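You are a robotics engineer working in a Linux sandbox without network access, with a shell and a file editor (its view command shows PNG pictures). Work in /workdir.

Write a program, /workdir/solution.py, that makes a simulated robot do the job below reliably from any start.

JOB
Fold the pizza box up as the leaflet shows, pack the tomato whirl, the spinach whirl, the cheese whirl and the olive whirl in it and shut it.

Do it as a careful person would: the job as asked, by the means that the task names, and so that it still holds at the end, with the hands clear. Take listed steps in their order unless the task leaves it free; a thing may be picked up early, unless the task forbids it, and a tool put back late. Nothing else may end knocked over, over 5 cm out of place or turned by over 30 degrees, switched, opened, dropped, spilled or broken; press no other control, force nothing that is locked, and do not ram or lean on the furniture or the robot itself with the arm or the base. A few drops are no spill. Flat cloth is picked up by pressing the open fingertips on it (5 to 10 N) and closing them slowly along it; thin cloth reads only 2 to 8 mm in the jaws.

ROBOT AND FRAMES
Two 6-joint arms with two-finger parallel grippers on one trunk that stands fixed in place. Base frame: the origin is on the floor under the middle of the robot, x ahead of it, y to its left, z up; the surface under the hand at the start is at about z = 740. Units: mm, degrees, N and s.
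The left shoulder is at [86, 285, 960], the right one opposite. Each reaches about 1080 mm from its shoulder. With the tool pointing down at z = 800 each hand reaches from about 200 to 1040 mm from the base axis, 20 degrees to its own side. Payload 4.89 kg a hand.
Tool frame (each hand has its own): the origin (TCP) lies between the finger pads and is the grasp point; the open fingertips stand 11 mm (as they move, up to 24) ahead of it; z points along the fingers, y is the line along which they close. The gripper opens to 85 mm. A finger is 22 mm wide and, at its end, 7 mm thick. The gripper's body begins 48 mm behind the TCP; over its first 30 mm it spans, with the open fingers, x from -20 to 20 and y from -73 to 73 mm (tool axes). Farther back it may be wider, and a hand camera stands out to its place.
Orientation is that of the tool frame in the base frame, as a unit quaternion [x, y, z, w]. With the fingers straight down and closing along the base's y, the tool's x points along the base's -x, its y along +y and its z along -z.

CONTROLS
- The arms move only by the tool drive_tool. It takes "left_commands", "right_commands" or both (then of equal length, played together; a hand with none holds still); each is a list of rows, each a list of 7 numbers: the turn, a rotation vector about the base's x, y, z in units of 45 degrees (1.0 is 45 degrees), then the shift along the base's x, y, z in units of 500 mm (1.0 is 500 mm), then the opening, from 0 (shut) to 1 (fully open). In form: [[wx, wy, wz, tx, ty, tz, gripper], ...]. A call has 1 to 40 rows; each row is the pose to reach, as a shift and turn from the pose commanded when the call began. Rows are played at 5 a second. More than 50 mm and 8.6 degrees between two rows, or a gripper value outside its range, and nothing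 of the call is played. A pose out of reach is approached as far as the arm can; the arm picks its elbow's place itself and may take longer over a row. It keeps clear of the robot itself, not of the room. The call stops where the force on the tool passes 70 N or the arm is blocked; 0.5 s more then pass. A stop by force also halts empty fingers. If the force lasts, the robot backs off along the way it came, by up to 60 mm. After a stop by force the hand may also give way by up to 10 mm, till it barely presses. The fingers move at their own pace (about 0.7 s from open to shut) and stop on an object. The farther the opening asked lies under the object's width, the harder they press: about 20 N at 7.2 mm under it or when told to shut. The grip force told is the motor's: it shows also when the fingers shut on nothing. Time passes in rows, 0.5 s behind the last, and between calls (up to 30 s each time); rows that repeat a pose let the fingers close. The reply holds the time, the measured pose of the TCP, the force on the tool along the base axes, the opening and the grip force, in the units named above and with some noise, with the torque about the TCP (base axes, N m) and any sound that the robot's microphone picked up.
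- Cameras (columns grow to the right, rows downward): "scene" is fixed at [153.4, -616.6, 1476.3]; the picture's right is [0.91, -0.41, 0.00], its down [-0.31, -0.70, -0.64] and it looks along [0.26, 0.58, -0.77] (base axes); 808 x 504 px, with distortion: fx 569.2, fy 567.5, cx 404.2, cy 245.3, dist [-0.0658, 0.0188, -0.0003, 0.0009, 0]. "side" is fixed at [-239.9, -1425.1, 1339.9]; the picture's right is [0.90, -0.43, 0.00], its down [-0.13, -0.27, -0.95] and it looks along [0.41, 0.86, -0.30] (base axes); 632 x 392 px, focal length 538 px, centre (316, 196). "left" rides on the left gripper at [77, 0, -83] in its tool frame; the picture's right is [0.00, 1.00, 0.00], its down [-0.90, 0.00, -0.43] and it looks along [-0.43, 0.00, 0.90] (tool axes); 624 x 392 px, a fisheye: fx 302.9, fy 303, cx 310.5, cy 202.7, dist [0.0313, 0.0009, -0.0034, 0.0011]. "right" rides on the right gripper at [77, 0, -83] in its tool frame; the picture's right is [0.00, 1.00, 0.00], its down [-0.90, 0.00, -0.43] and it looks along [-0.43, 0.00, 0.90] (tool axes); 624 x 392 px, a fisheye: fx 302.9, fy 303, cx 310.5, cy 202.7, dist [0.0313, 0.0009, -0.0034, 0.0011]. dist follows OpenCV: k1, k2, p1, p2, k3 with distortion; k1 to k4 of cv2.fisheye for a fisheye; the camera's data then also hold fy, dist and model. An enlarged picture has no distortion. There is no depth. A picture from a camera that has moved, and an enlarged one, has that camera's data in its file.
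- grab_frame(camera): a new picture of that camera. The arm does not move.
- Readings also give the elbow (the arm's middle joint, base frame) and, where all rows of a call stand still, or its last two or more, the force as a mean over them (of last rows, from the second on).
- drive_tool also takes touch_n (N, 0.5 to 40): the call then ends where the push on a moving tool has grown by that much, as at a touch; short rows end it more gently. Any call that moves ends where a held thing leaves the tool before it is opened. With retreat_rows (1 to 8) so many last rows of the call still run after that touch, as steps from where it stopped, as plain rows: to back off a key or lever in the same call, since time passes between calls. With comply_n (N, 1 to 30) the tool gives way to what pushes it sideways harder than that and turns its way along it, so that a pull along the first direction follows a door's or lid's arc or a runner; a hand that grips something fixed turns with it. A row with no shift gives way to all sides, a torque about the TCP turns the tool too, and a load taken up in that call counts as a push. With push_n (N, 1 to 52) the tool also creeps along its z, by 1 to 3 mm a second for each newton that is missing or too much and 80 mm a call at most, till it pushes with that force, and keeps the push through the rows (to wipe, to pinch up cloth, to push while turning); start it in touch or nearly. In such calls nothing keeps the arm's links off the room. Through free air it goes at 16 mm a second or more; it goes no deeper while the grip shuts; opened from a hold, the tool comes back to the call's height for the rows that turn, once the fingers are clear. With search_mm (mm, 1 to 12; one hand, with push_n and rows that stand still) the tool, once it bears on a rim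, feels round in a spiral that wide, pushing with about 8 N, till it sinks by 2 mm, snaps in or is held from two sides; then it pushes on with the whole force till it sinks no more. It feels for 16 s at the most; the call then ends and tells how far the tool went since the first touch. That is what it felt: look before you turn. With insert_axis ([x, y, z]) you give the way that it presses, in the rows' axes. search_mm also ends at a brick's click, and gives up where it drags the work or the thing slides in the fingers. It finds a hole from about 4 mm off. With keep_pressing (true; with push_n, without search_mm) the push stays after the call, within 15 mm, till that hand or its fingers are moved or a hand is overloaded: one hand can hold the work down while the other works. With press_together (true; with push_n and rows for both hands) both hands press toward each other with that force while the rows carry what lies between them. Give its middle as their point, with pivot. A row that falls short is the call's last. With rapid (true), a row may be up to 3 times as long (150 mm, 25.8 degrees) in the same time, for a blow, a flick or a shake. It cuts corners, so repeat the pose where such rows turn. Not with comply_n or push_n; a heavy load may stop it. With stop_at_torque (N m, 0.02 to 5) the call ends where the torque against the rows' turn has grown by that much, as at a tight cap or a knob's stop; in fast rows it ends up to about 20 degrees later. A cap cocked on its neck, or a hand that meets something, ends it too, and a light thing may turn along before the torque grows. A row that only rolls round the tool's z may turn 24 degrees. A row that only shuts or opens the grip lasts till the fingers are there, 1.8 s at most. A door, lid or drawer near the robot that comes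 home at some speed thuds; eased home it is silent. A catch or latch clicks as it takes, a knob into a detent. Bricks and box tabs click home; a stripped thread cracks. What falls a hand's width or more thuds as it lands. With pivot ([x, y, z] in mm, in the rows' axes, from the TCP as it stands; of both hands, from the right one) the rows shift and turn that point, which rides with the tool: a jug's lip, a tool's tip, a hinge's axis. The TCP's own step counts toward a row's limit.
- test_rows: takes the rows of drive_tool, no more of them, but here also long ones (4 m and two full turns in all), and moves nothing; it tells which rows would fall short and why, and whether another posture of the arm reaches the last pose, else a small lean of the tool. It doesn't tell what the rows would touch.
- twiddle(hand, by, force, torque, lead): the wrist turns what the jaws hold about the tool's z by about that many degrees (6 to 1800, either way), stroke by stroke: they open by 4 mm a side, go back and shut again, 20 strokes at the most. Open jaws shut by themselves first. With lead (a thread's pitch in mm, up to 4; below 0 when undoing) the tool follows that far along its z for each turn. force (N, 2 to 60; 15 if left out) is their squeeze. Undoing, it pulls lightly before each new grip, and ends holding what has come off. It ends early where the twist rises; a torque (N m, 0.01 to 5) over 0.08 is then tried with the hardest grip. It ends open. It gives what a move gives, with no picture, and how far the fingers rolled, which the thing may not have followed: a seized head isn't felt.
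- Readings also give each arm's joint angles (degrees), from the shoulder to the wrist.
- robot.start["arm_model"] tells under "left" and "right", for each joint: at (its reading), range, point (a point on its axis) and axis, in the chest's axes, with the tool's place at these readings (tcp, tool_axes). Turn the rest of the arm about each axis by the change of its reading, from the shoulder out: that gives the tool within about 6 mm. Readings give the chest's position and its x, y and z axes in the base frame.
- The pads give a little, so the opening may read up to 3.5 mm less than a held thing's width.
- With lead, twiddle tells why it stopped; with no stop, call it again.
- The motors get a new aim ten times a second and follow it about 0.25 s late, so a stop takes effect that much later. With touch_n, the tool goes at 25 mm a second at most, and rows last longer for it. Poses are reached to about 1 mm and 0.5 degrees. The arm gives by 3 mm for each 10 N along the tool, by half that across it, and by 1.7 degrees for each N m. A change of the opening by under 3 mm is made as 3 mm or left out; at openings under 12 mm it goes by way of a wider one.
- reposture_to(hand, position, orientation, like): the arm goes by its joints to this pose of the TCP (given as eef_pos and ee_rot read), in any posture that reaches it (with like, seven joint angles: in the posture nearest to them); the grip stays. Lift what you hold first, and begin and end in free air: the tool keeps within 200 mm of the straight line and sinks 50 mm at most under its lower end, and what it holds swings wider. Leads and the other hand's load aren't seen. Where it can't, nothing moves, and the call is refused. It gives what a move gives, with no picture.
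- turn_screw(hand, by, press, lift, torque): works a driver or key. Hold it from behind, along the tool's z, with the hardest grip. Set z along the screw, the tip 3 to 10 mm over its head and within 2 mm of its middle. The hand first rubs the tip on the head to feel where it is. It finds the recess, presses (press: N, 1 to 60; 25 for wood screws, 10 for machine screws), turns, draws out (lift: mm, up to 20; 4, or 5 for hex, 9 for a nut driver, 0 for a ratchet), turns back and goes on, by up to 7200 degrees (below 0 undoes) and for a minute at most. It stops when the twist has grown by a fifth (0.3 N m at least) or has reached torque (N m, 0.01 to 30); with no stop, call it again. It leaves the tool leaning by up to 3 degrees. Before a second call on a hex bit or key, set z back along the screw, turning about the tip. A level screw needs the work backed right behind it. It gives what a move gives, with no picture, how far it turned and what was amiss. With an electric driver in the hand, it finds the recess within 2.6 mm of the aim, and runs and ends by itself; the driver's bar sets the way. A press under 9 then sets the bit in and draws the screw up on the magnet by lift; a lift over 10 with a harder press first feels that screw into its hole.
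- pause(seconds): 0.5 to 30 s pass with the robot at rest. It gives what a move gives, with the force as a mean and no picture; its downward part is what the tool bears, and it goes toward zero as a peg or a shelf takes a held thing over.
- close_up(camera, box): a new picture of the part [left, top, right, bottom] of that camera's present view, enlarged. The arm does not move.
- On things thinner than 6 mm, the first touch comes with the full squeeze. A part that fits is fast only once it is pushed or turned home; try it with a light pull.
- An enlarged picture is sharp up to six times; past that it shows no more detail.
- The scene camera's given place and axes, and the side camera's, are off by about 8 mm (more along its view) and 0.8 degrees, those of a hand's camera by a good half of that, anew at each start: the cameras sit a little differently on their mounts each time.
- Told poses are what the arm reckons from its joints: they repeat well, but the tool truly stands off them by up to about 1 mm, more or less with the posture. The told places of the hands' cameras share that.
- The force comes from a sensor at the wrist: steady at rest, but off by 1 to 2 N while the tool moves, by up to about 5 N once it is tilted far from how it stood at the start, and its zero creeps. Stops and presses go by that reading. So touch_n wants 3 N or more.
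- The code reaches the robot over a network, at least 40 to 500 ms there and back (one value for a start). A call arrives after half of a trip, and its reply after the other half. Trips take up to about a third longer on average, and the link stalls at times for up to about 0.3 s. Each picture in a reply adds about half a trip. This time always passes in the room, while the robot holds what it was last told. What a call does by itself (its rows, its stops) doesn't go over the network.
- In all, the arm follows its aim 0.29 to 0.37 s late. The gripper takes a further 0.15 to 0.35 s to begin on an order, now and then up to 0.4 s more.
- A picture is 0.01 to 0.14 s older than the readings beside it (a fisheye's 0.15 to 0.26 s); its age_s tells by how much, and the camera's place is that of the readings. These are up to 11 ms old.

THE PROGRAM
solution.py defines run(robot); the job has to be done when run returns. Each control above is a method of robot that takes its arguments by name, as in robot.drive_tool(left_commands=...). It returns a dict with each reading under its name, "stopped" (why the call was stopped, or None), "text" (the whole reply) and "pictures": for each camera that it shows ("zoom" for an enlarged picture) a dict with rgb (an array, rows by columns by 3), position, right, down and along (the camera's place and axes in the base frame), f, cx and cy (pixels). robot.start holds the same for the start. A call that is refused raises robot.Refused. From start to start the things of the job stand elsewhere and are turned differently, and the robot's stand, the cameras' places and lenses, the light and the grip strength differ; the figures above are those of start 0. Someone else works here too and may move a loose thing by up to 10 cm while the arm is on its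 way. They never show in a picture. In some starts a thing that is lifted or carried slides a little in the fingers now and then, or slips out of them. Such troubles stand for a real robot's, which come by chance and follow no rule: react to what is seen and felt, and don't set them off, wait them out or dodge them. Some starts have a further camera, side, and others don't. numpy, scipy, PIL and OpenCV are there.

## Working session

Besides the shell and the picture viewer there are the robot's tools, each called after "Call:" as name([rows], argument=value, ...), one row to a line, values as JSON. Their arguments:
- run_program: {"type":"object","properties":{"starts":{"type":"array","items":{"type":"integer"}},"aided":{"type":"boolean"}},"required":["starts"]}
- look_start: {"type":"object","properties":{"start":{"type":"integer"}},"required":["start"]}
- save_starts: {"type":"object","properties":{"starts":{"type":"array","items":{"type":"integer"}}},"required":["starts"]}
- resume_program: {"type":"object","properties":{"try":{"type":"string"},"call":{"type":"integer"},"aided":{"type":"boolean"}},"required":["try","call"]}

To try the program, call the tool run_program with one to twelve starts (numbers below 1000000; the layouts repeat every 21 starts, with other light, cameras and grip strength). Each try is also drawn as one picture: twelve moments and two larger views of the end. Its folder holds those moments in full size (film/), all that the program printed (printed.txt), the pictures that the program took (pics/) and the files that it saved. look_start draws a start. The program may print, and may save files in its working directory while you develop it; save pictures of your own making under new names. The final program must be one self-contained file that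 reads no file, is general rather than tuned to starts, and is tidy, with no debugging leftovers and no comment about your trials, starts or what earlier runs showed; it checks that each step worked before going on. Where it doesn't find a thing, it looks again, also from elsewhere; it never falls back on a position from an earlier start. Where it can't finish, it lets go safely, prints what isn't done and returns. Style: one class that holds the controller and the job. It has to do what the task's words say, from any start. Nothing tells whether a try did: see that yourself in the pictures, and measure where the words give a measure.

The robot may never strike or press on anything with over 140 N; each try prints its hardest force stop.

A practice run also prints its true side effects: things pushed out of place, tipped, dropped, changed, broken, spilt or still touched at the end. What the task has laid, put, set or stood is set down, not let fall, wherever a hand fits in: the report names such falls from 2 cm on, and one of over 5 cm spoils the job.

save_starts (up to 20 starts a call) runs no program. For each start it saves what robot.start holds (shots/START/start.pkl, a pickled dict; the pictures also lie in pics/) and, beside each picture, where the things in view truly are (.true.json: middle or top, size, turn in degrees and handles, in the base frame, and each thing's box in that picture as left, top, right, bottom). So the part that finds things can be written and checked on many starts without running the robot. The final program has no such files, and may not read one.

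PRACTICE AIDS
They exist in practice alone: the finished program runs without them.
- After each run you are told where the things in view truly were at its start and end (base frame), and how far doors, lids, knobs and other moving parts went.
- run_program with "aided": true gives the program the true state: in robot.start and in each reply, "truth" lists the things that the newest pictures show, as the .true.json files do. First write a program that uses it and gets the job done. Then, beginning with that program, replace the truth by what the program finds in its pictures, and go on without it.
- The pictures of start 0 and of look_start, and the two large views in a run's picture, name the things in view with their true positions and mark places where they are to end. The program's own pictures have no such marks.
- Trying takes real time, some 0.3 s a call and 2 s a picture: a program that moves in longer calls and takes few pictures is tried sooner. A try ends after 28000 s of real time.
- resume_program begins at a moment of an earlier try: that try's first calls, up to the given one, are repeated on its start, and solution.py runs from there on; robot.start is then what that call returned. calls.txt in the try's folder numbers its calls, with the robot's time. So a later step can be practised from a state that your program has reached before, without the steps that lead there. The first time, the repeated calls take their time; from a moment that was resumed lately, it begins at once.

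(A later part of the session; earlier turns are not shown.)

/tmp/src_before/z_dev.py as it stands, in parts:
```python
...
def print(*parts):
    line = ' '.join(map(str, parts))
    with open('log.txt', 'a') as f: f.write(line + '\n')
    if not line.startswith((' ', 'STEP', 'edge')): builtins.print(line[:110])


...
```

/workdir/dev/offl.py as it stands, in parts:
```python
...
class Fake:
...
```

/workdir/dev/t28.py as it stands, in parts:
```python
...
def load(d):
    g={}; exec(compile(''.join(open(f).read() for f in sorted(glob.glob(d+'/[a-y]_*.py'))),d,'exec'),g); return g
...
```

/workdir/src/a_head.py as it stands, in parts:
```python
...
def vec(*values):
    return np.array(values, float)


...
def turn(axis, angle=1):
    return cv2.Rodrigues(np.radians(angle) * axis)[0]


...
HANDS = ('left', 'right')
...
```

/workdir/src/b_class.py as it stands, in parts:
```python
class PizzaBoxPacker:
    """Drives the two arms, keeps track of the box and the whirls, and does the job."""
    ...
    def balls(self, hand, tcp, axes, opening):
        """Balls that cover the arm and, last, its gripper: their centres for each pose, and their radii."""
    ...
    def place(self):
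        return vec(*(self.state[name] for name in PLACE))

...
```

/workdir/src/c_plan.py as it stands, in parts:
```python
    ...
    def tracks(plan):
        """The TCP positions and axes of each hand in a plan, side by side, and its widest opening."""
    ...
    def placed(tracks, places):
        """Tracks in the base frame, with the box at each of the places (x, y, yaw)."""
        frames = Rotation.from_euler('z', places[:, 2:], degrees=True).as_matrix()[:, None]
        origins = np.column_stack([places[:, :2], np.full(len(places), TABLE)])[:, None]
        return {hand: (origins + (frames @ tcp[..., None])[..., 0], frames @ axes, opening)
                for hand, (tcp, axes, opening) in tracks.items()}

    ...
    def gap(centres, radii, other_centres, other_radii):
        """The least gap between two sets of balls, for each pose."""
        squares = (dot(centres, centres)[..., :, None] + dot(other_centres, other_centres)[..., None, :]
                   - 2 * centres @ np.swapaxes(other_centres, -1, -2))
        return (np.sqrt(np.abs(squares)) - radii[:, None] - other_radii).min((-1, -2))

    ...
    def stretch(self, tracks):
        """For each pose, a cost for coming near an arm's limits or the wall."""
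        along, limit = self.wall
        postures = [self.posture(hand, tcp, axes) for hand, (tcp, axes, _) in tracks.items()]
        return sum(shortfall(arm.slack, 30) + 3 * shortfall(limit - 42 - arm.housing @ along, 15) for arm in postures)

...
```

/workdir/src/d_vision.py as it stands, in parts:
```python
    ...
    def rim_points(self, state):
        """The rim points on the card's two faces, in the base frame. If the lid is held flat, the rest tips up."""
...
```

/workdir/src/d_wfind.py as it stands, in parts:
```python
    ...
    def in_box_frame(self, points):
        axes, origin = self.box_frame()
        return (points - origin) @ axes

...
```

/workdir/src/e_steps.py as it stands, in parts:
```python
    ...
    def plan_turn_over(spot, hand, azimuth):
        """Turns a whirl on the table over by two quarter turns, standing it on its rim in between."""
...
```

```bash
cd /workdir && cat src/d_vision.py src/z_dev.py; cat build.sh res.sh; cat dev/t33.py dev/t34.py dev/t32.py
```

```text
    # ---------------------------------------------------------------- the box in the pictures

    @staticmethod
    def sample_rims(spacing=5.):
        """Points round every panel of the flat blank, and the panel that each belongs to."""
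        points, owners = [], []
        for index, panel in enumerate(PANELS.values()):
            corners = np.array([(x, y, 0.) for x, y in panel.outline])
            for a, b in zip(corners, np.roll(corners, -1, 0)):
                count = int(np.ceil(np.linalg.norm(b - a) / spacing))
                points += list(np.linspace(a, b, count, endpoint=False))
                owners += [index] * count
        return np.array(points), np.array(owners)

    def rim_points(self, state):
        """The rim points on the card's two faces, in the base frame. If the lid is held flat, the rest tips up."""
        angles = {**state, 'floor': state['back wall'] if self.hold and self.hold.point[1] < -LID else 0}
        frames = [panel_frame(name, angles) for name in PANELS]
        axes, shifts = (np.array(part)[self.rim_panel] for part in zip(*frames))
        outer = np.einsum('nij,nj->ni', axes, self.rim) + shifts
        box_axes, origin = self.box_frame([state[name] for name in PLACE])
        return origin + np.stack([outer, outer + CARD * axes[..., 2]]) @ box_axes.T

    @staticmethod
    def camera_pose(camera, data, state):
        """A camera's place and axes, corrected for how it sits on its mount."""
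        mount = np.array([state[camera, i] for i in range(6)])
        axes = np.array([data['right'], data['down'], data['along']], float).T
        return data['position'] + axes @ mount[:3], axes @ turn(mount[3:])

    def project(self, view, points, state=None):
        data = view.data
        position, axes = self.camera_pose(view.camera, data, state or self.state)
        x, y, z = np.moveaxis((points - position) @ axes, -1, 0)
        k = data.get('dist', np.zeros(5))
        if data.get('model') == 'fisheye':
            radius = np.hypot(x, y) + 1e-9
            angle = np.minimum(np.arctan2(radius, z), 1.7)
            scale = angle * np.polyval([*k[3::-1], 1], angle ** 2) / radius
            a, b = x * scale, y * scale
        else:
            a, b = np.clip([x, y] / np.maximum(z, 1), -1.5, 1.5)
            square = a * a + b * b
            scale = np.polyval([k[4], k[1], k[0], 1], square)
            a, b = (a * scale + 2 * k[2] * a * b + k[3] * (square + 2 * a * a),
                    b * scale + 2 * k[3] * a * b + k[2] * (square + 2 * b * b))
        return np.stack([data['f'] * a + data['cx'], data.get('fy', data['f']) * b + data['cy']], -1)

    @staticmethod
    def sample(image, pixels, outside=0.):
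        return map_coordinates(image, [pixels[..., 1], pixels[..., 0]], order=1, cval=outside)

    @staticmethod
    def colour_cast(colours):
        """The colour in which a camera shows the grey table, which fills most of its first picture."""
        tint = np.log(colours[:, 0] / colours[:, 2])
        grey = colours[np.abs(tint - np.percentile(tint, 40)) < .04]
        return np.median(grey / grey[:, 1:2], 0)

    def make_view(self, camera, data):
        """Marks how much like card each pixel's colour is, and which pixels the arms leave free."""
        rgb = cv2.GaussianBlur(data['rgb'].astype(np.float32), (0, 0), .6) + 4
        dark = rgb.max(2) < .3 * np.percentile(rgb.max(2), 90)
        rgb /= self.white.setdefault(camera, self.colour_cast(rgb[~dark]))
        tint = np.log(rgb[..., 0] / rgb[..., 2])
        card = np.clip(tint / CARD_TINT, 0, 1)
        seen = (~dark | (cv2.blur(card, (5, 5)) > .6)).astype(np.uint8)
        view = View(camera, data, rgb, tint, card, seen)
        position, axes = self.camera_pose(camera, data, self.state)
        ring = np.linspace(0, 360, 16, endpoint=False)[:, None]
        for hand in HANDS:
            tcp, tool_axes = self.pose(hand)
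            whirl = [(tcp + 12 * tool_axes[:, 2], 33)] if self.holds_whirl(hand) else []
            for centre, radius in (*zip(*self.balls(hand, tcp, tool_axes, self.reading[hand + '_opening'])), *whirl):
                ray = centre - position
                if ray @ axes[:, 2] > radius:
                    right = unit(np.cross(axes[:, 1], ray))
                    circle = centre + (radius + 2) * (cos(ring) * right + sin(ring) * np.cross(unit(ray), right))
                    cv2.fillPoly(seen, [self.project(view, circle).astype(np.int32)], 0)
        return view._replace(seen=seen.astype(np.float32))

    def look(self, cameras=HANDS):
        self.views = [self.make_view(camera, self.call('grab_frame', camera=camera)['pictures'][camera])
                      for camera in cameras]
        return self.views

    def cover(self, view, pixels):
        """The pixels that the box covers, given where its rim points lie in the picture."""
        mask = np.zeros(view.card.shape, np.uint8)
        for face in np.round(pixels * 8).astype(np.int32):
            for outline in np.split(face, np.flatnonzero(np.diff(self.rim_panel)) + 1):
                cv2.fillPoly(mask, [outline], 1, shift=3)
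        return mask

    def search(self, views, **choices):
        """Takes into the state those of the choices with which the box best covers the card in the pictures."""
        votes = [(2 * view.card - 1) * view.seen * ((view.data['position'][2] - TABLE) / view.data['f']) ** 2
                 for view in views]

        def merit(state):
            points = self.rim_points(state)[1:]
            covered = sum(cv2.sumElems(cv2.copyTo(vote, self.cover(view, self.project(view, points, state))))[0]
                          for view, vote in zip(views, votes))
            return covered - 4 * sum(abs(state[name] - self.state[name]) for name in choices)

        states = ({**self.state, **dict(zip(choices, values))} for values in product(*choices.values()))
        self.state = max(states, key=merit)

    def find_edges(self, view, points, reach):
        """Pairs the rim points on the box's silhouette with the card's edges, looked for up to reach pixels away."""
        def line(offsets):
            return pixels[face, index][:, None] + np.asarray(offsets)[:, None] * normal[:, None]

        pixels = self.project(view, points)
        mask = self.cover(view, pixels).astype(np.float32)
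        ahead, behind = np.roll(pixels[0], -1, 0) - pixels[0], pixels[0] - np.roll(pixels[0], 1, 0)
        straight = np.flatnonzero((dot(unit(ahead), unit(behind)) > .95) & (length(ahead) > 1)
                                  & (length(points[0] - view.data['position']) > 118))
        normal = unit(ahead + behind)[straight] @ [[0, 1], [-1, 0]]
        index, normal = np.tile(straight, 2), np.vstack([normal, -normal])
        face = (dot(pixels[1, index] - pixels[0, index], normal) > 0).astype(int)
        free = ((self.sample(mask, line([2, 4, 6])).max(1) < .3)
                & (self.sample(view.seen, line([-5, -2, 2, 5])).min(1) > .9))
        index, normal, face = index[free], normal[free], face[free]
        offsets = np.arange(-reach - 4, reach + 5)
        card, seen = self.sample(view.card, line(offsets)), self.sample(view.seen, line(offsets))
        windows = sliding_window_view(card, 9, 1)
        steps = windows[..., :4].mean(2) - windows[..., 5:].mean(2)
        steps *= sliding_window_view(seen, 9, 1).min(2) > .9
        best = np.argmax(steps - .15 * np.abs(offsets[4:-4]) / reach, 1)
        rows = np.arange(len(best))
        inside, outside = windows[rows, best, :2].mean(1), windows[rows, best, 7:].mean(1)
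        share = (windows[rows, best, 2:7] - outside[:, None]) / np.maximum(inside - outside, .3)[:, None]
        miss = offsets[4:-4][best] + share.sum(1) - 2.5
        return face, index, normal, dot(pixels[face, index], normal) + miss, steps[rows, best] > .55

    def fit(self, views, leeway):
        """Fits the named parts of the state, each within its leeway, to the card's edges; returns the share found."""
        def misses(state, edges):
            moved = self.rim_points(state)
            return state['blur'] + np.concatenate([dot(self.project(view, moved[face, index], state), normal) - target
                                                   for view, (face, index, normal, target, _) in zip(views, edges)])

        leeway = {'blur': .5, **leeway}
        names, spread = list(leeway), np.array(list(leeway.values()))
        before = np.array([self.state[name] for name in names])
        for reach in (14, 10, 7, 5, 4, 3, 3):
            points = self.rim_points(self.state)
            edges = [self.find_edges(view, points, reach) for view in views]
            miss, found = misses(self.state, edges), np.concatenate([edge[4] for edge in edges])
            slopes = np.array([misses({**self.state, name: self.state[name] + .01}, edges) - miss
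                               for name in names]).T / .01
            offset = np.array([self.state[name] for name in names]) - before
            change = np.zeros(len(names))
            for _ in range(4):
                weight = found / (1 + ((miss + slopes @ change) / (reach / 4)) ** 2) / 4
                variance = np.linalg.inv(slopes.T * weight @ slopes + np.diag(spread ** -2.))
                change = -variance @ (slopes.T @ (weight * miss) + offset / spread ** 2)
            self.state.update({name: self.state[name] + step for name, step in zip(names, change)})
        return (found & (np.abs(miss) < 2.5)).sum() / (len(miss) + 10)


np.set_printoptions(precision=1, suppress=True, linewidth=250)
TRUE_NAMES = {n: 'pizza box ' + n.replace('far', 'left').replace('near', 'right').replace('wing', 'lid wing').replace('flap', 'lid flap') for n in PANELS}
SHORT = {n: ''.join(w[0] for w in n.split()) if ' ' in n else n[:3] for n in PANELS}
PIV = {'front wall': (0, 86.5), 'back wall': (0, -86.5), 'left side': (81.5, 0), 'right side': (-81.5, 0), 'pizza box': (0, 0)}


import builtins


def print(*parts):
    line = ' '.join(map(str, parts))
    with open('log.txt', 'a') as f: f.write(line + '\n')
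    if not line.startswith((' ', 'STEP', 'edge')): builtins.print(line[:110])


class Dev(PizzaBoxPacker):
    truth, verbose, calls, only = [], True, 0, None

    def call(self, control, **arguments):
        reply = super().call(control, **arguments)
        self.calls += 1
        if reply.get('truth'): self.truth = reply['truth']
        if control == 'grab_frame': self.seen_truth.update({t['name']: t for t in reply.get('truth') or []})
        odd = [l for l in reply['text'].split('\n') if l and not l.startswith(('left_', 'right_', 'time_s', 'chest', 'stops so')) and 'joints allow' not in l]
        if odd and control == 'drive_tool': print('   >>', ' '.join(odd)[:260])
        return reply

    def true_state(self, things):
        now = {t['name']: t for t in things}
        state = {n: now[k]['now'] for n, k in TRUE_NAMES.items() if k in now and 'now' in now[k]}
        now = {k.replace('pizza box ', ''): t for k, t in now.items()}
        a, b = [q for n, q in PIV.items() if n in now], [now[n].get('pivot', now[n]['centre'])[:2] for n in PIV if n in now]
        if len(a) >= 3:
            a, b = np.array(a, float), np.array(b, float); am, bm = a.mean(0), b.mean(0)
            H = (a - am).T @ (b - bm); yaw = np.degrees(np.arctan2(H[0, 1] - H[1, 0], H[0, 0] + H[1, 1]))
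            state['place'] = vec(*(bm - turn(Z, yaw)[:2, :2] @ am), yaw)
        return state

    def look(self, cameras=HANDS):
        self.seen_truth = {}
        views = super().look(cameras)
        self.pictures = getattr(self, 'pictures', []) + [(self.calls - len(views) + i + 1, v.camera) for i, v in enumerate(views)]
        self.save()
        return views

    def save(self):
        import pickle
        self.notes = getattr(self, 'notes', {})
        self.notes[self.calls] = dict(state=dict(self.state), truth=dict(self.seen_truth), reading={k: v for k, v in self.reading.items() if k.startswith(HANDS)},
                                      white=dict(self.white), whirls=dict(self.whirls), edge=self.table_edge, wall=self.wall, aimed=dict(self.aimed),
                                      stands={h: tuple(w) for h, w in self.stands.items()}, holder=self.holder, hold=self.hold and tuple(self.hold))
        pickle.dump(self.notes, open('notes.pkl', 'wb'))

    def fit(self, views, leeway):
        result = super().fit(views, leeway)
        true = self.true_state(self.seen_truth.values())
        print(' fit#%d %.2f' % (self.calls, result), self.place(), 'err', self.place() - true['place'] if 'place' in true else '',
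              ' '.join('%s=%.0f/%s' % (SHORT[n], self.state[n], '%.0f' % true[n] if n in true else '?') for n in PANELS
                       if abs(self.state[n]) > 1 or abs(true.get(n, 0)) > 1), 't%.0f' % self.reading['time_s'])
        self.save()
        return result

    def find_whirls(self, view):
        found = super().find_whirls(view)
        print(' whirls#%d' % self.calls, *('%s %s' % (n, (p - self.seen_truth[n + ' whirl']['centre'])[:2] if n + ' whirl' in self.seen_truth else p[:2]) for n, p in found.items()))
        return found

    playing = False

    def play(self, *moves):
        self.playing = True
        try:
            super().play(*moves)
        finally:
            self.playing = False

    def go(self, move):
        before = self.true_state(self.truth)
        try:
            super().go(move)
        finally:
            if self.verbose and self.playing:
                axes, origin = self.box_frame(); out = []; true = self.true_state(self.truth)
                for hand in HANDS:
                    if getattr(move, hand):
                        way = getattr(move, hand)[-1]; p, R = self.pose(hand)
                        out += [hand[0], (p + R @ way.at - way.point) @ axes, self.force(hand) @ axes]
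                        if way.grip or way.at[2] < 20: out += ['o%.1f g%.1f' % (self.reading[hand + '_opening'], self.reading[hand + '_grip_force'])]
                print('  #%d' % self.calls, *out, ' '.join('%s=%.0f' % (SHORT[n], true[n]) for n in PANELS if n in true and abs(true[n] - before.get(n, 0)) > 2),
                      self.place() - true['place'] if 'place' in true else '')

    def choose(self, step, places=None, failed=()):
        choices = super().choose(step, places, failed)
        print('STEP', step.name, '#%d' % self.calls, *('%s=%s' % kv for kv in choices.items()), 't%.0f' % self.reading['time_s'])
        return choices

    def best_place(self, steps):
        place = super().best_place(steps)
        print('edge', vec(*self.table_edge), 'wall %.0f' % self.wall[1], 'place', place, 'mounts', *(vec(*(self.state[h, i] for i in range(6))) for h in HANDS))
        return place


def run(robot):
    Dev(robot).do_job()
#!/bin/bash
# ./build.sh -> final; ./build.sh dev [extra.py] -> with logging
cd /workdir
if [ "$1" = dev ]; then shift; cat src/[a-y]_*.py src/z_dev.py "$@" > solution.py; else cat src/[a-y]_*.py > solution.py; fi
python3 -m py_compile solution.py && wc -l solution.py
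#!/bin/bash
# ./res.sh extra.py RUN:CALL ... : dev build that starts from the noted state of that call; extra.py defines go_on(job)
cd /workdir
extra=$1; shift
python3 - "$@" > /tmp/state.py <<'PY'
import pickle, sys, base64
picked = []
for arg in sys.argv[1:]:
    run, call = arg.split(':'); call = int(call)
    notes = pickle.load(open(f'runs/{run}/notes.pkl', 'rb'))
    assert call in notes, (run, sorted(notes))
    picked.append({**notes[call], 'call': call})
print(f'''
NOTE = {base64.b64encode(pickle.dumps(picked))!r}
def run(robot):
    import pickle, base64
    def off(n):
        s = robot.start
        if 'right_eef_pos' in s: return sum(length(vec(*s[h + '_eef_pos']) - n['reading'][h + '_eef_pos']) for h in HANDS)
        (h, d), = s['pictures'].items()
        return length(vec(*d['position']) - n['reading'][h + '_eef_pos'] - Rotation.from_quat(n['reading'][h + '_ee_rot']).apply([77, 0, -83]))
    n = min(pickle.loads(base64.b64decode(NOTE)), key=off)
    class Shim:
        Refused = robot.Refused
        start = {{**n['reading'], 'time_s': 0}}
        def __getattr__(self, k): return getattr(robot, k)
    job = Dev(Shim()); job.calls = n['call']
    job.state.update(n['state']); job.white, job.whirls, job.table_edge, job.aimed, job.wall = n['white'], n['whirls'], n['edge'], n['aimed'], n['wall']
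    job.stands = {{h: Way(*w) for h, w in n['stands'].items()}}; job.holder, job.hold = n['holder'], n['hold'] and Way(*n['hold'])
    job.truth = list(n['truth'].values()); job.seen_truth = {{}}
    job.steps = {{s.name: s for s in job.folding_steps() + job.closing_steps()}}
    try:
        go_on(job)
    except Trouble as trouble:
        print('GAVE UP', trouble)
''')
PY
./build.sh dev $extra /tmp/state.py
exec(open('/workdir/dev/t32.py').read().split('import re')[0])
n=pickle.load(open('/workdir/runs/067_start643/notes.pkl','rb')); n=n[max(n)]
j=PizzaBoxPacker(Fake(n['reading'])); j.state.update(n['state']); j.white=dict(n['white']); j.reading['left_opening']=85
V=[]
for f in ('371_left','372_right'):
    c=load(f'/workdir/runs/066_start643/pics/{f}.png'); at_pic(j,f[4:],c)
V=[j.make_view(f[4:],load(f'/workdir/runs/066_start643/pics/{f}.png')) for f in ('371_left','372_right')]
j.find_box(V,(40,40,10),10); print(j.measure(V),j.place())
for f in ('371_left','374_left','377_left','379_left','381_left','387_left'):
    c=load(f'/workdir/runs/066_start643/pics/{f}.png'); at_pic(j,'left',c); v=j.make_view('left',c); j.dbg=[]; r=j.find_whirls(v)
    print(f,list(r))
    for c,con,rich,hue,tex,sl in j.dbg: print('    ',j.in_box_frame(c),'con %.2f rich %.2f hue %.2f %.2f tex %.3f slant %.2f'%(con,rich,*hue,tex,sl))
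exec(open('/workdir/dev/offl.py').read())
done=set()
for run in sorted(glob.glob('/workdir/runs/06[35]_*'))+sorted(glob.glob('/workdir/runs/059_*')):
    lay=int(run.split('start')[1])%21
    if lay in done: continue
    notes=pickle.load(open(run+'/notes.pkl','rb'))
    ns=[n for c,n in sorted(notes.items()) if n['state']['back wall']>28 and n['state']['flap']>70]
    if not ns: continue
    done.add(lay); n=ns[0]
    j=PizzaBoxPacker(Fake(n['reading'])); j.state.update(n['state']); j.whirls=dict(n['whirls']); j.wall=n['wall']
    W=np.array(list(j.whirls.values())); ring=np.array([turn(Z,a)@X*24+30*Z for a in range(0,360,45)])
    obst=np.vstack([j.rim_points(j.state)[1],(W[:,None]+ring).reshape(-1,3)])
    R=[]
    for x,y,hand,az in product((0,30),(160,175),HANDS,range(-120,121,10)):
        tr=j.placed(j.tracks(j.plan_turn_over(vec(x,y,0),hand,az)),j.place()[None])
        s=j.stretch(tr).max(); b=j.balls(hand,*tr[hand]); g=j.gap(*b,obst,0).min()
        R.append((s+3*shortfall(g,20),x,y,hand,az,s,g,(b[0][...,2]-b[1]-TABLE)[...,:22].min()))
    R.sort()
    print(lay,j.place(),'whirl y %.0f'%j.in_box_frame(W)[:,1].min(),*['| %.0f (%d,%d) %s %d s%.0f g%.0f z%.0f'%r for r in (R[0],[r for r in R if r[1:3]==(0,175)][0],[r for r in R if r[1:3]==(0,160)][0])])
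exec(open('/workdir/dev/offl.py').read().replace("exec(compile(src,", "src=src.replace('            if np.median(richness[distance < 16]) > .77', '            self.dbg.append((centre, contrast.max(), np.median(richness[distance < 16]), hue, np.median(length(logs - cv2.GaussianBlur(logs, (0, 0), 3))[distance < 16]), slant[distance < 16].mean()))\\n            if np.median(richness[distance < 16]) > .77')\nexec(compile(src,"))
import re
from multiprocessing import Pool
def one(run):
    out=[]
    log=open(f'/workdir/runs/{run}/log.txt').read()
    calls={int(c) for c in re.findall(r'whirls#(\d+)',log)}
    for call,j,views,T in noted(run):
        if call not in calls: continue
        for v in views():
            if j.reading[v.camera+'_opening']<70: continue
            j.dbg=[]; j.find_whirls(v)
            true={n:np.array(T[n+' whirl']['centre'],float) for n in HUES if n+' whirl' in T}
            for c,con,rich,hue,tex,sl in j.dbg:
                near=min(true,key=lambda n:length((true[n]-c)[:2])) if true else None
                e=length((true[near]-c)[:2]) if near else 999
                out.append((run,call,near if e<12 else None,con,rich,*hue,tex,sl,bool(j.inside(c)),v.data['position'][2]-TABLE))
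    return out
if __name__=='__main__':
    runs=[os.path.basename(r) for p in sys.argv[1:] for r in sorted(glob.glob(f'/workdir/runs/{p}*'))]
    with Pool(2) as P: R=sum(P.map(one,runs),[])
    pickle.dump(R,open('/tmp/cands.pkl','wb'))
    for n in HUES:
        for ins in (False,True):
            a=np.array([r[3:8] for r in R if r[2]==n and r[9]==ins]); print(n,ins,len(a),'con/rich/hue/hue/tex min',np.round(a.min(0)*100),'med',np.round(np.median(a,0)*100),'max',np.round(a.max(0)*100))
    F=[r for r in R if r[2] is None]; print(len(F),'false')
    for r in sorted(F,key=lambda r:-r[3])[:25]: print(*[round(float(x),2) if isinstance(x,(float,np.floating)) else x for x in r])
```

```bash
cd /workdir && cat dev/offl.py && python3 dev/t33.py; ls runs | sed 's/_start.*//' | uniq -c | tail -22; nproc; df -h /workdir | tail -1
```

```text
import json,glob,sys,pickle,time,os
from PIL import Image
src=''.join(open(f).read() for f in sorted(glob.glob('/workdir/src/[a-y]_*.py')))
exec(compile(src,'src','exec'))
np.set_printoptions(precision=1,suppress=True,linewidth=200)
class Fake:
    def __init__(s,start): s.start=start
def shot(s):
    st=pickle.load(open(f'/workdir/shots/{s}/start.pkl','rb')); return PizzaBoxPacker(Fake(st)),st
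def truth(s):
    T={}
    for f in glob.glob(f'/workdir/shots/{s}/pics/*.true.json'):
        for t in json.load(open(f))['things']: T[t['name']]=t
    return T
def overlay(j,v,scale=1):
    im=cv2.resize(v.data['rgb'],None,fx=scale,fy=scale,interpolation=cv2.INTER_CUBIC).astype(np.float32)
    im=np.clip(im*(200/np.percentile(im,95)),0,255); s=cv2.resize(v.seen,None,fx=scale,fy=scale); im[...,2]+=60*(1-s); im=np.clip(im,0,255).astype(np.uint8)
    P=j.rim_points(j.state); u=j.project(v,P)
    for p in u[1]: cv2.circle(im,tuple(np.round(((p+.5)*scale-.5)).astype(int)),0,(255,255,255),-1)
    face,idx,n,t,ok=j.find_edges(v,P,4); q=u[face,idx]; m=t-dot(q,n)
    for p,o,mm in zip(q,ok,m): cv2.circle(im,tuple(np.round(((p+.5)*scale-.5)).astype(int)),1,(0,255,0) if o and abs(mm)<2.5 else (255,0,0),-1)
    return im
def grid(ims,cols,out='/workdir/m.png'):
    h=max(i.shape[0] for i in ims); w=max(i.shape[1] for i in ims); W=np.zeros((h*((len(ims)+cols-1)//cols),w*cols,3),np.uint8)
    for k,i in enumerate(ims): W[k//cols*h:k//cols*h+i.shape[0],k%cols*w:k%cols*w+i.shape[1]]=i
    Image.fromarray(W).save(out)
def load(f):
    c=json.load(open(f[:-4]+'.json')); c['rgb']=np.array(Image.open(f).convert('RGB'))
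    for k in ('position','right','down','along'): c[k]=np.array(c[k])
    return c
def at_pic(j,cam,c):
    "sets the reading of that hand from its camera's place"
    ax=np.array([c['right'],c['down'],c['along']]).T; M=np.array([[0,1,0],[-.903,0,-.43],[-.43,0,.903]]).T
    R=ax@M.T; p=c['position']-R@[77,0,-83]
    j.reading=dict(j.reading); j.reading[cam+'_eef_pos']=p; j.reading[cam+'_ee_rot']=Rotation.from_matrix(R).as_quat()
def noted(run):
    "yields (call, job, views, truth) for each look of a run"
    notes=pickle.load(open(f'/workdir/runs/{run}/notes.pkl','rb'))
    grabs=[int(l.split()[0]) for l in open(f'/workdir/runs/{run}/calls.txt') if 'grab_frame' in l]
    pics=[f for f in sorted(glob.glob(f'/workdir/runs/{run}/pics/*.png')) if not os.path.basename(f).startswith('000')]
    pics.sort(key=lambda f:int(os.path.basename(f).split('_')[0]))
    by=dict(zip(grabs,pics)); white=first_white(run)
    for call in sorted(notes):
        n=notes[call]; fs=[by[c] for c in (call-1,call) if c in by]
        if not fs: continue
        j=PizzaBoxPacker(Fake(n['reading'])); j.state.update(n['state']); j.white=dict(n.get('white') or white); j.whirls=dict(n['whirls']); j.table_edge=n['edge']
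        j.holder,j.hold=n['holder'],n['hold'] and Way(*n['hold'])
        yield call,j,(lambda j=j,fs=fs:[j.make_view(f.split('_')[-1][:-4],load(f)) for f in fs]),n['truth']
def first_white(run):
    out={}
    for cam in (*HANDS,'scene'):
        f=f'/workdir/runs/{run}/pics/000_{cam}.png'
        if not os.path.exists(f): continue
        rgb=cv2.GaussianBlur(load(f)['rgb'].astype(np.float32),(0,0),.6)+4
        out[cam]=PizzaBoxPacker.colour_cast(rgb[rgb.max(2)>=.3*np.percentile(rgb.max(2),90)])
    return out
0.9447415329768271 [689.1  66.5   4.5]
371_left ['tomato', 'olive', 'spinach']
     [ 34.4 -41.2   0. ] con 0.83 rich 1.23 hue 0.43 0.51 tex 0.368 slant 0.56
     [20.4  9.6  0. ] con 0.81 rich 0.87 hue 0.29 0.54 tex 0.024 slant 0.42
     [-32.8 -35.9   0. ] con 0.77 rich 1.16 hue 0.18 0.57 tex 0.417 slant 0.37
     [40.  66.7  0. ] con 0.22 rich 0.58 hue 0.23 0.33 tex 0.041 slant 0.47
     [-41.3  65.6   0. ] con 0.22 rich 0.57 hue 0.23 0.32 tex 0.038 slant 0.17
374_left ['olive', 'tomato', 'spinach']
     [ 23.8 352.9   0. ] con 1.21 rich 1.02 hue 0.29 0.45 tex 0.213 slant 1.13
     [20.7 10.1  0. ] con 0.87 rich 0.86 hue 0.29 0.55 tex 0.020 slant 0.37
     [ 34.7 -40.7   0. ] con 0.84 rich 1.22 hue 0.43 0.51 tex 0.353 slant 0.55
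     [-32.6 -35.4   0. ] con 0.78 rich 1.15 hue 0.18 0.56 tex 0.411 slant 0.43
     [47.5 63.6  0. ] con 0.22 rich 0.57 hue 0.22 0.31 tex 0.040 slant 0.39
     [-18.6  64.3   0. ] con 0.20 rich 0.56 hue 0.22 0.31 tex 0.027 slant 0.13
377_left ['olive']
     [ 13.  362.6   0. ] con 1.08 rich 1.32 hue 0.29 0.45 tex 0.574 slant 0.40
379_left []
     [ 47.  -62.4   0. ] con 0.46 rich 1.01 hue 0.40 0.46 tex 0.147 slant 1.32
381_left []
387_left ['tomato', 'olive', 'spinach']
     [ 35.2 -40.6   0. ] con 0.81 rich 1.21 hue 0.43 0.51 tex 0.335 slant 0.60
     [21.2 10.2  0. ] con 0.80 rich 0.85 hue 0.29 0.54 tex 0.018 slant 0.46
     [-32.1 -35.2   0. ] con 0.74 rich 1.16 hue 0.17 0.57 tex 0.401 slant 0.39
      6 054
      2 055
      2 056
      8 057
      3 058
      8 059
      1 060
      1 061
      1 062
     11 063
      1 064
     12 065
     12 066
      3 067
      6 068
      5 069
      3 070
      1 071
      1 072
     12 073
      1 074
      1 075
2
/dev/vda        252G  5.1G   77G   7% /
```

```bash
cd /workdir && python3 - <<'E'
import pickle, numpy as np
np.set_printoptions(precision=2,suppress=True,linewidth=200)
R=pickle.load(open('/tmp/cands.pkl','rb'))
print(len(R))
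for n in ('tomato','spinach','cheese','olive'):
    a=np.array([r[3:9]+r[10:] for r in R if r[2]==n])
    i=np.argsort(a[:,4])[:6]
    print(n,len(a)); print(a[i])
E
```

```text
677
tomato 148
[[  1.04   1.14   0.43   0.49   0.27   0.86 257.4 ]
 [  1.04   1.14   0.44   0.47   0.3    0.92 257.1 ]
 [  0.9    1.14   0.4    0.49   0.31   0.78 257.5 ]
 [  0.87   1.19   0.43   0.5    0.31   0.57 256.2 ]
 [  1.04   1.19   0.44   0.51   0.31   0.91 256.6 ]
 [  0.88   1.14   0.41   0.49   0.31   0.56 257.  ]]
spinach 153
[[  0.9    0.93   0.21   0.55   0.17   1.24 257.  ]
 [  0.48   0.97   0.21   0.58   0.18   1.19 257.7 ]
 [  0.99   1.05   0.19   0.56   0.3    0.75 257.4 ]
 [  0.99   1.07   0.2    0.59   0.3    0.95 256.6 ]
 [  1.02   1.03   0.18   0.56   0.31   0.74 257.5 ]
 [  1.     1.11   0.2    0.58   0.32   0.67 257.  ]]
cheese 155
[[  1.01   1.04   0.26   0.73   0.07   1.29 257.6 ]
 [  1.02   1.05   0.26   0.72   0.07   1.29 258.  ]
 [  1.21   1.03   0.25   0.71   0.07   1.05 257.5 ]
 [  0.96   1.08   0.27   0.74   0.08   1.25 257.2 ]
 [  1.02   1.11   0.28   0.75   0.09   1.24 258.2 ]
 [  1.02   1.1    0.28   0.75   0.09   1.25 257.8 ]]
olive 147
[[  0.21   0.93   0.3    0.48   0.17   1.4  257.3 ]
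 [  0.94   1.01   0.28   0.46   0.29   0.91 257.5 ]
 [  1.02   1.11   0.28   0.46   0.38   0.59 257.7 ]
 [  0.91   1.12   0.27   0.46   0.41   1.03 256.5 ]
 [  0.96   1.12   0.27   0.47   0.41   1.03 257.  ]
 [  0.94   1.14   0.28   0.46   0.42   1.04 257.1 ]]
```

```bash
cd /workdir && cat > dev/t35.py <<'E'
exec(open('/workdir/dev/offl.py').read())
done=set()
for run in sorted(glob.glob('/workdir/runs/06[35]_*'))+sorted(glob.glob('/workdir/runs/059_*')):
    lay=int(run.split('start')[1])%21
    if lay in done: continue
    notes=pickle.load(open(run+'/notes.pkl','rb'))
    ns=[(c,n) for c,n in sorted(notes.items()) if n['state']['back wall']>28 and n['state']['flap']>70]
    if not ns: continue
    done.add(lay); c,n=ns[0]
    j=PizzaBoxPacker(Fake(n['reading'])); j.state.update(n['state']); j.whirls=dict(n['whirls']); j.wall=n['wall']
    W=np.array(list(j.whirls.values())); ring=np.array([turn(Z,a)@X*24+30*Z for a in range(0,360,45)])
    obst=np.vstack([j.rim_points(j.state)[1],(W[:,None]+ring).reshape(-1,3)])
    R=[]
    for hand,az in product(HANDS,range(-180,180,15)):
        tr=j.placed(j.tracks(j.plan_turn_over(vec(0,160,0),hand,az)),j.place()[None])
        s=j.stretch(tr).max(); b=j.balls(hand,*tr[hand]); g=j.gap(*b,obst,0).min()
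        if s<20 and g>5: R.append((hand[0],az,s,g))
    print(lay,run[14:],c,'wy %.0f'%j.in_box_frame(W)[:,1].min(),*['%s%d:%.0f/%.0f'%r for r in R])
E
python3 dev/t35.py
```

```text
0 063_start0 241 wy 266 l-105:0/14 l-90:0/15 l-75:0/15
10 063_start10 225 wy 272 l-105:0/15 l-90:0/17 l-75:0/14 r-90:2/9 r-75:0/14
12 063_start12 233 wy 261 l-105:0/15 l-90:0/16 l-75:0/14
13 063_start13 217 wy 283 l-105:0/15 l-90:0/17 l-75:0/15
14 063_start14 233 wy 271 l-105:0/15 l-90:0/16 l-75:0/13 r-75:8/13
16 063_start16 226 wy 293 l-105:0/15 l-90:0/17 l-75:0/14
17 063_start17 225 wy 280 l-105:0/15 l-90:0/16 l-75:0/14 r-90:10/13 r-75:0/14
2 063_start2 225 wy 286 l-105:0/15 l-90:0/17 l-75:0/14
20 063_start20 227 wy 310 l-105:0/15 l-90:0/17 l-75:0/15
6 063_start6 248 wy 276 l-105:0/16 l-90:0/17 l-75:0/14 r-75:0/14
9 063_start9 248 wy 304 l-105:0/15 l-90:0/17 l-75:0/15 r-75:0/15
1 065_start421 241 wy 311 l-105:0/15 l-90:0/17 l-75:0/15 r-105:2/15 r-90:0/8 r-75:0/15
3 065_start423 244 wy 346 l-105:0/16 l-90:0/16 l-75:0/15 r-75:1/15
4 065_start424 252 wy 204 l-75:14/14
5 065_start425 229 wy 330 l-105:0/16 l-90:0/17 l-75:0/15 r-105:10/9 r-90:0/11 r-75:0/15
7 065_start427 237 wy 250 l-90:0/16
8 065_start428 226 wy 377 l-105:0/16 l-90:0/17 l-75:0/15
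11 065_start431 251 wy 275 l-90:2/16
15 065_start435 219 wy 279 l-105:0/15 l-90:0/16 l-75:0/15
18 065_start438 225 wy 229
19 059_start19 244 wy 286 l-105:0/15 l-90:0/17 l-75:0/15
```

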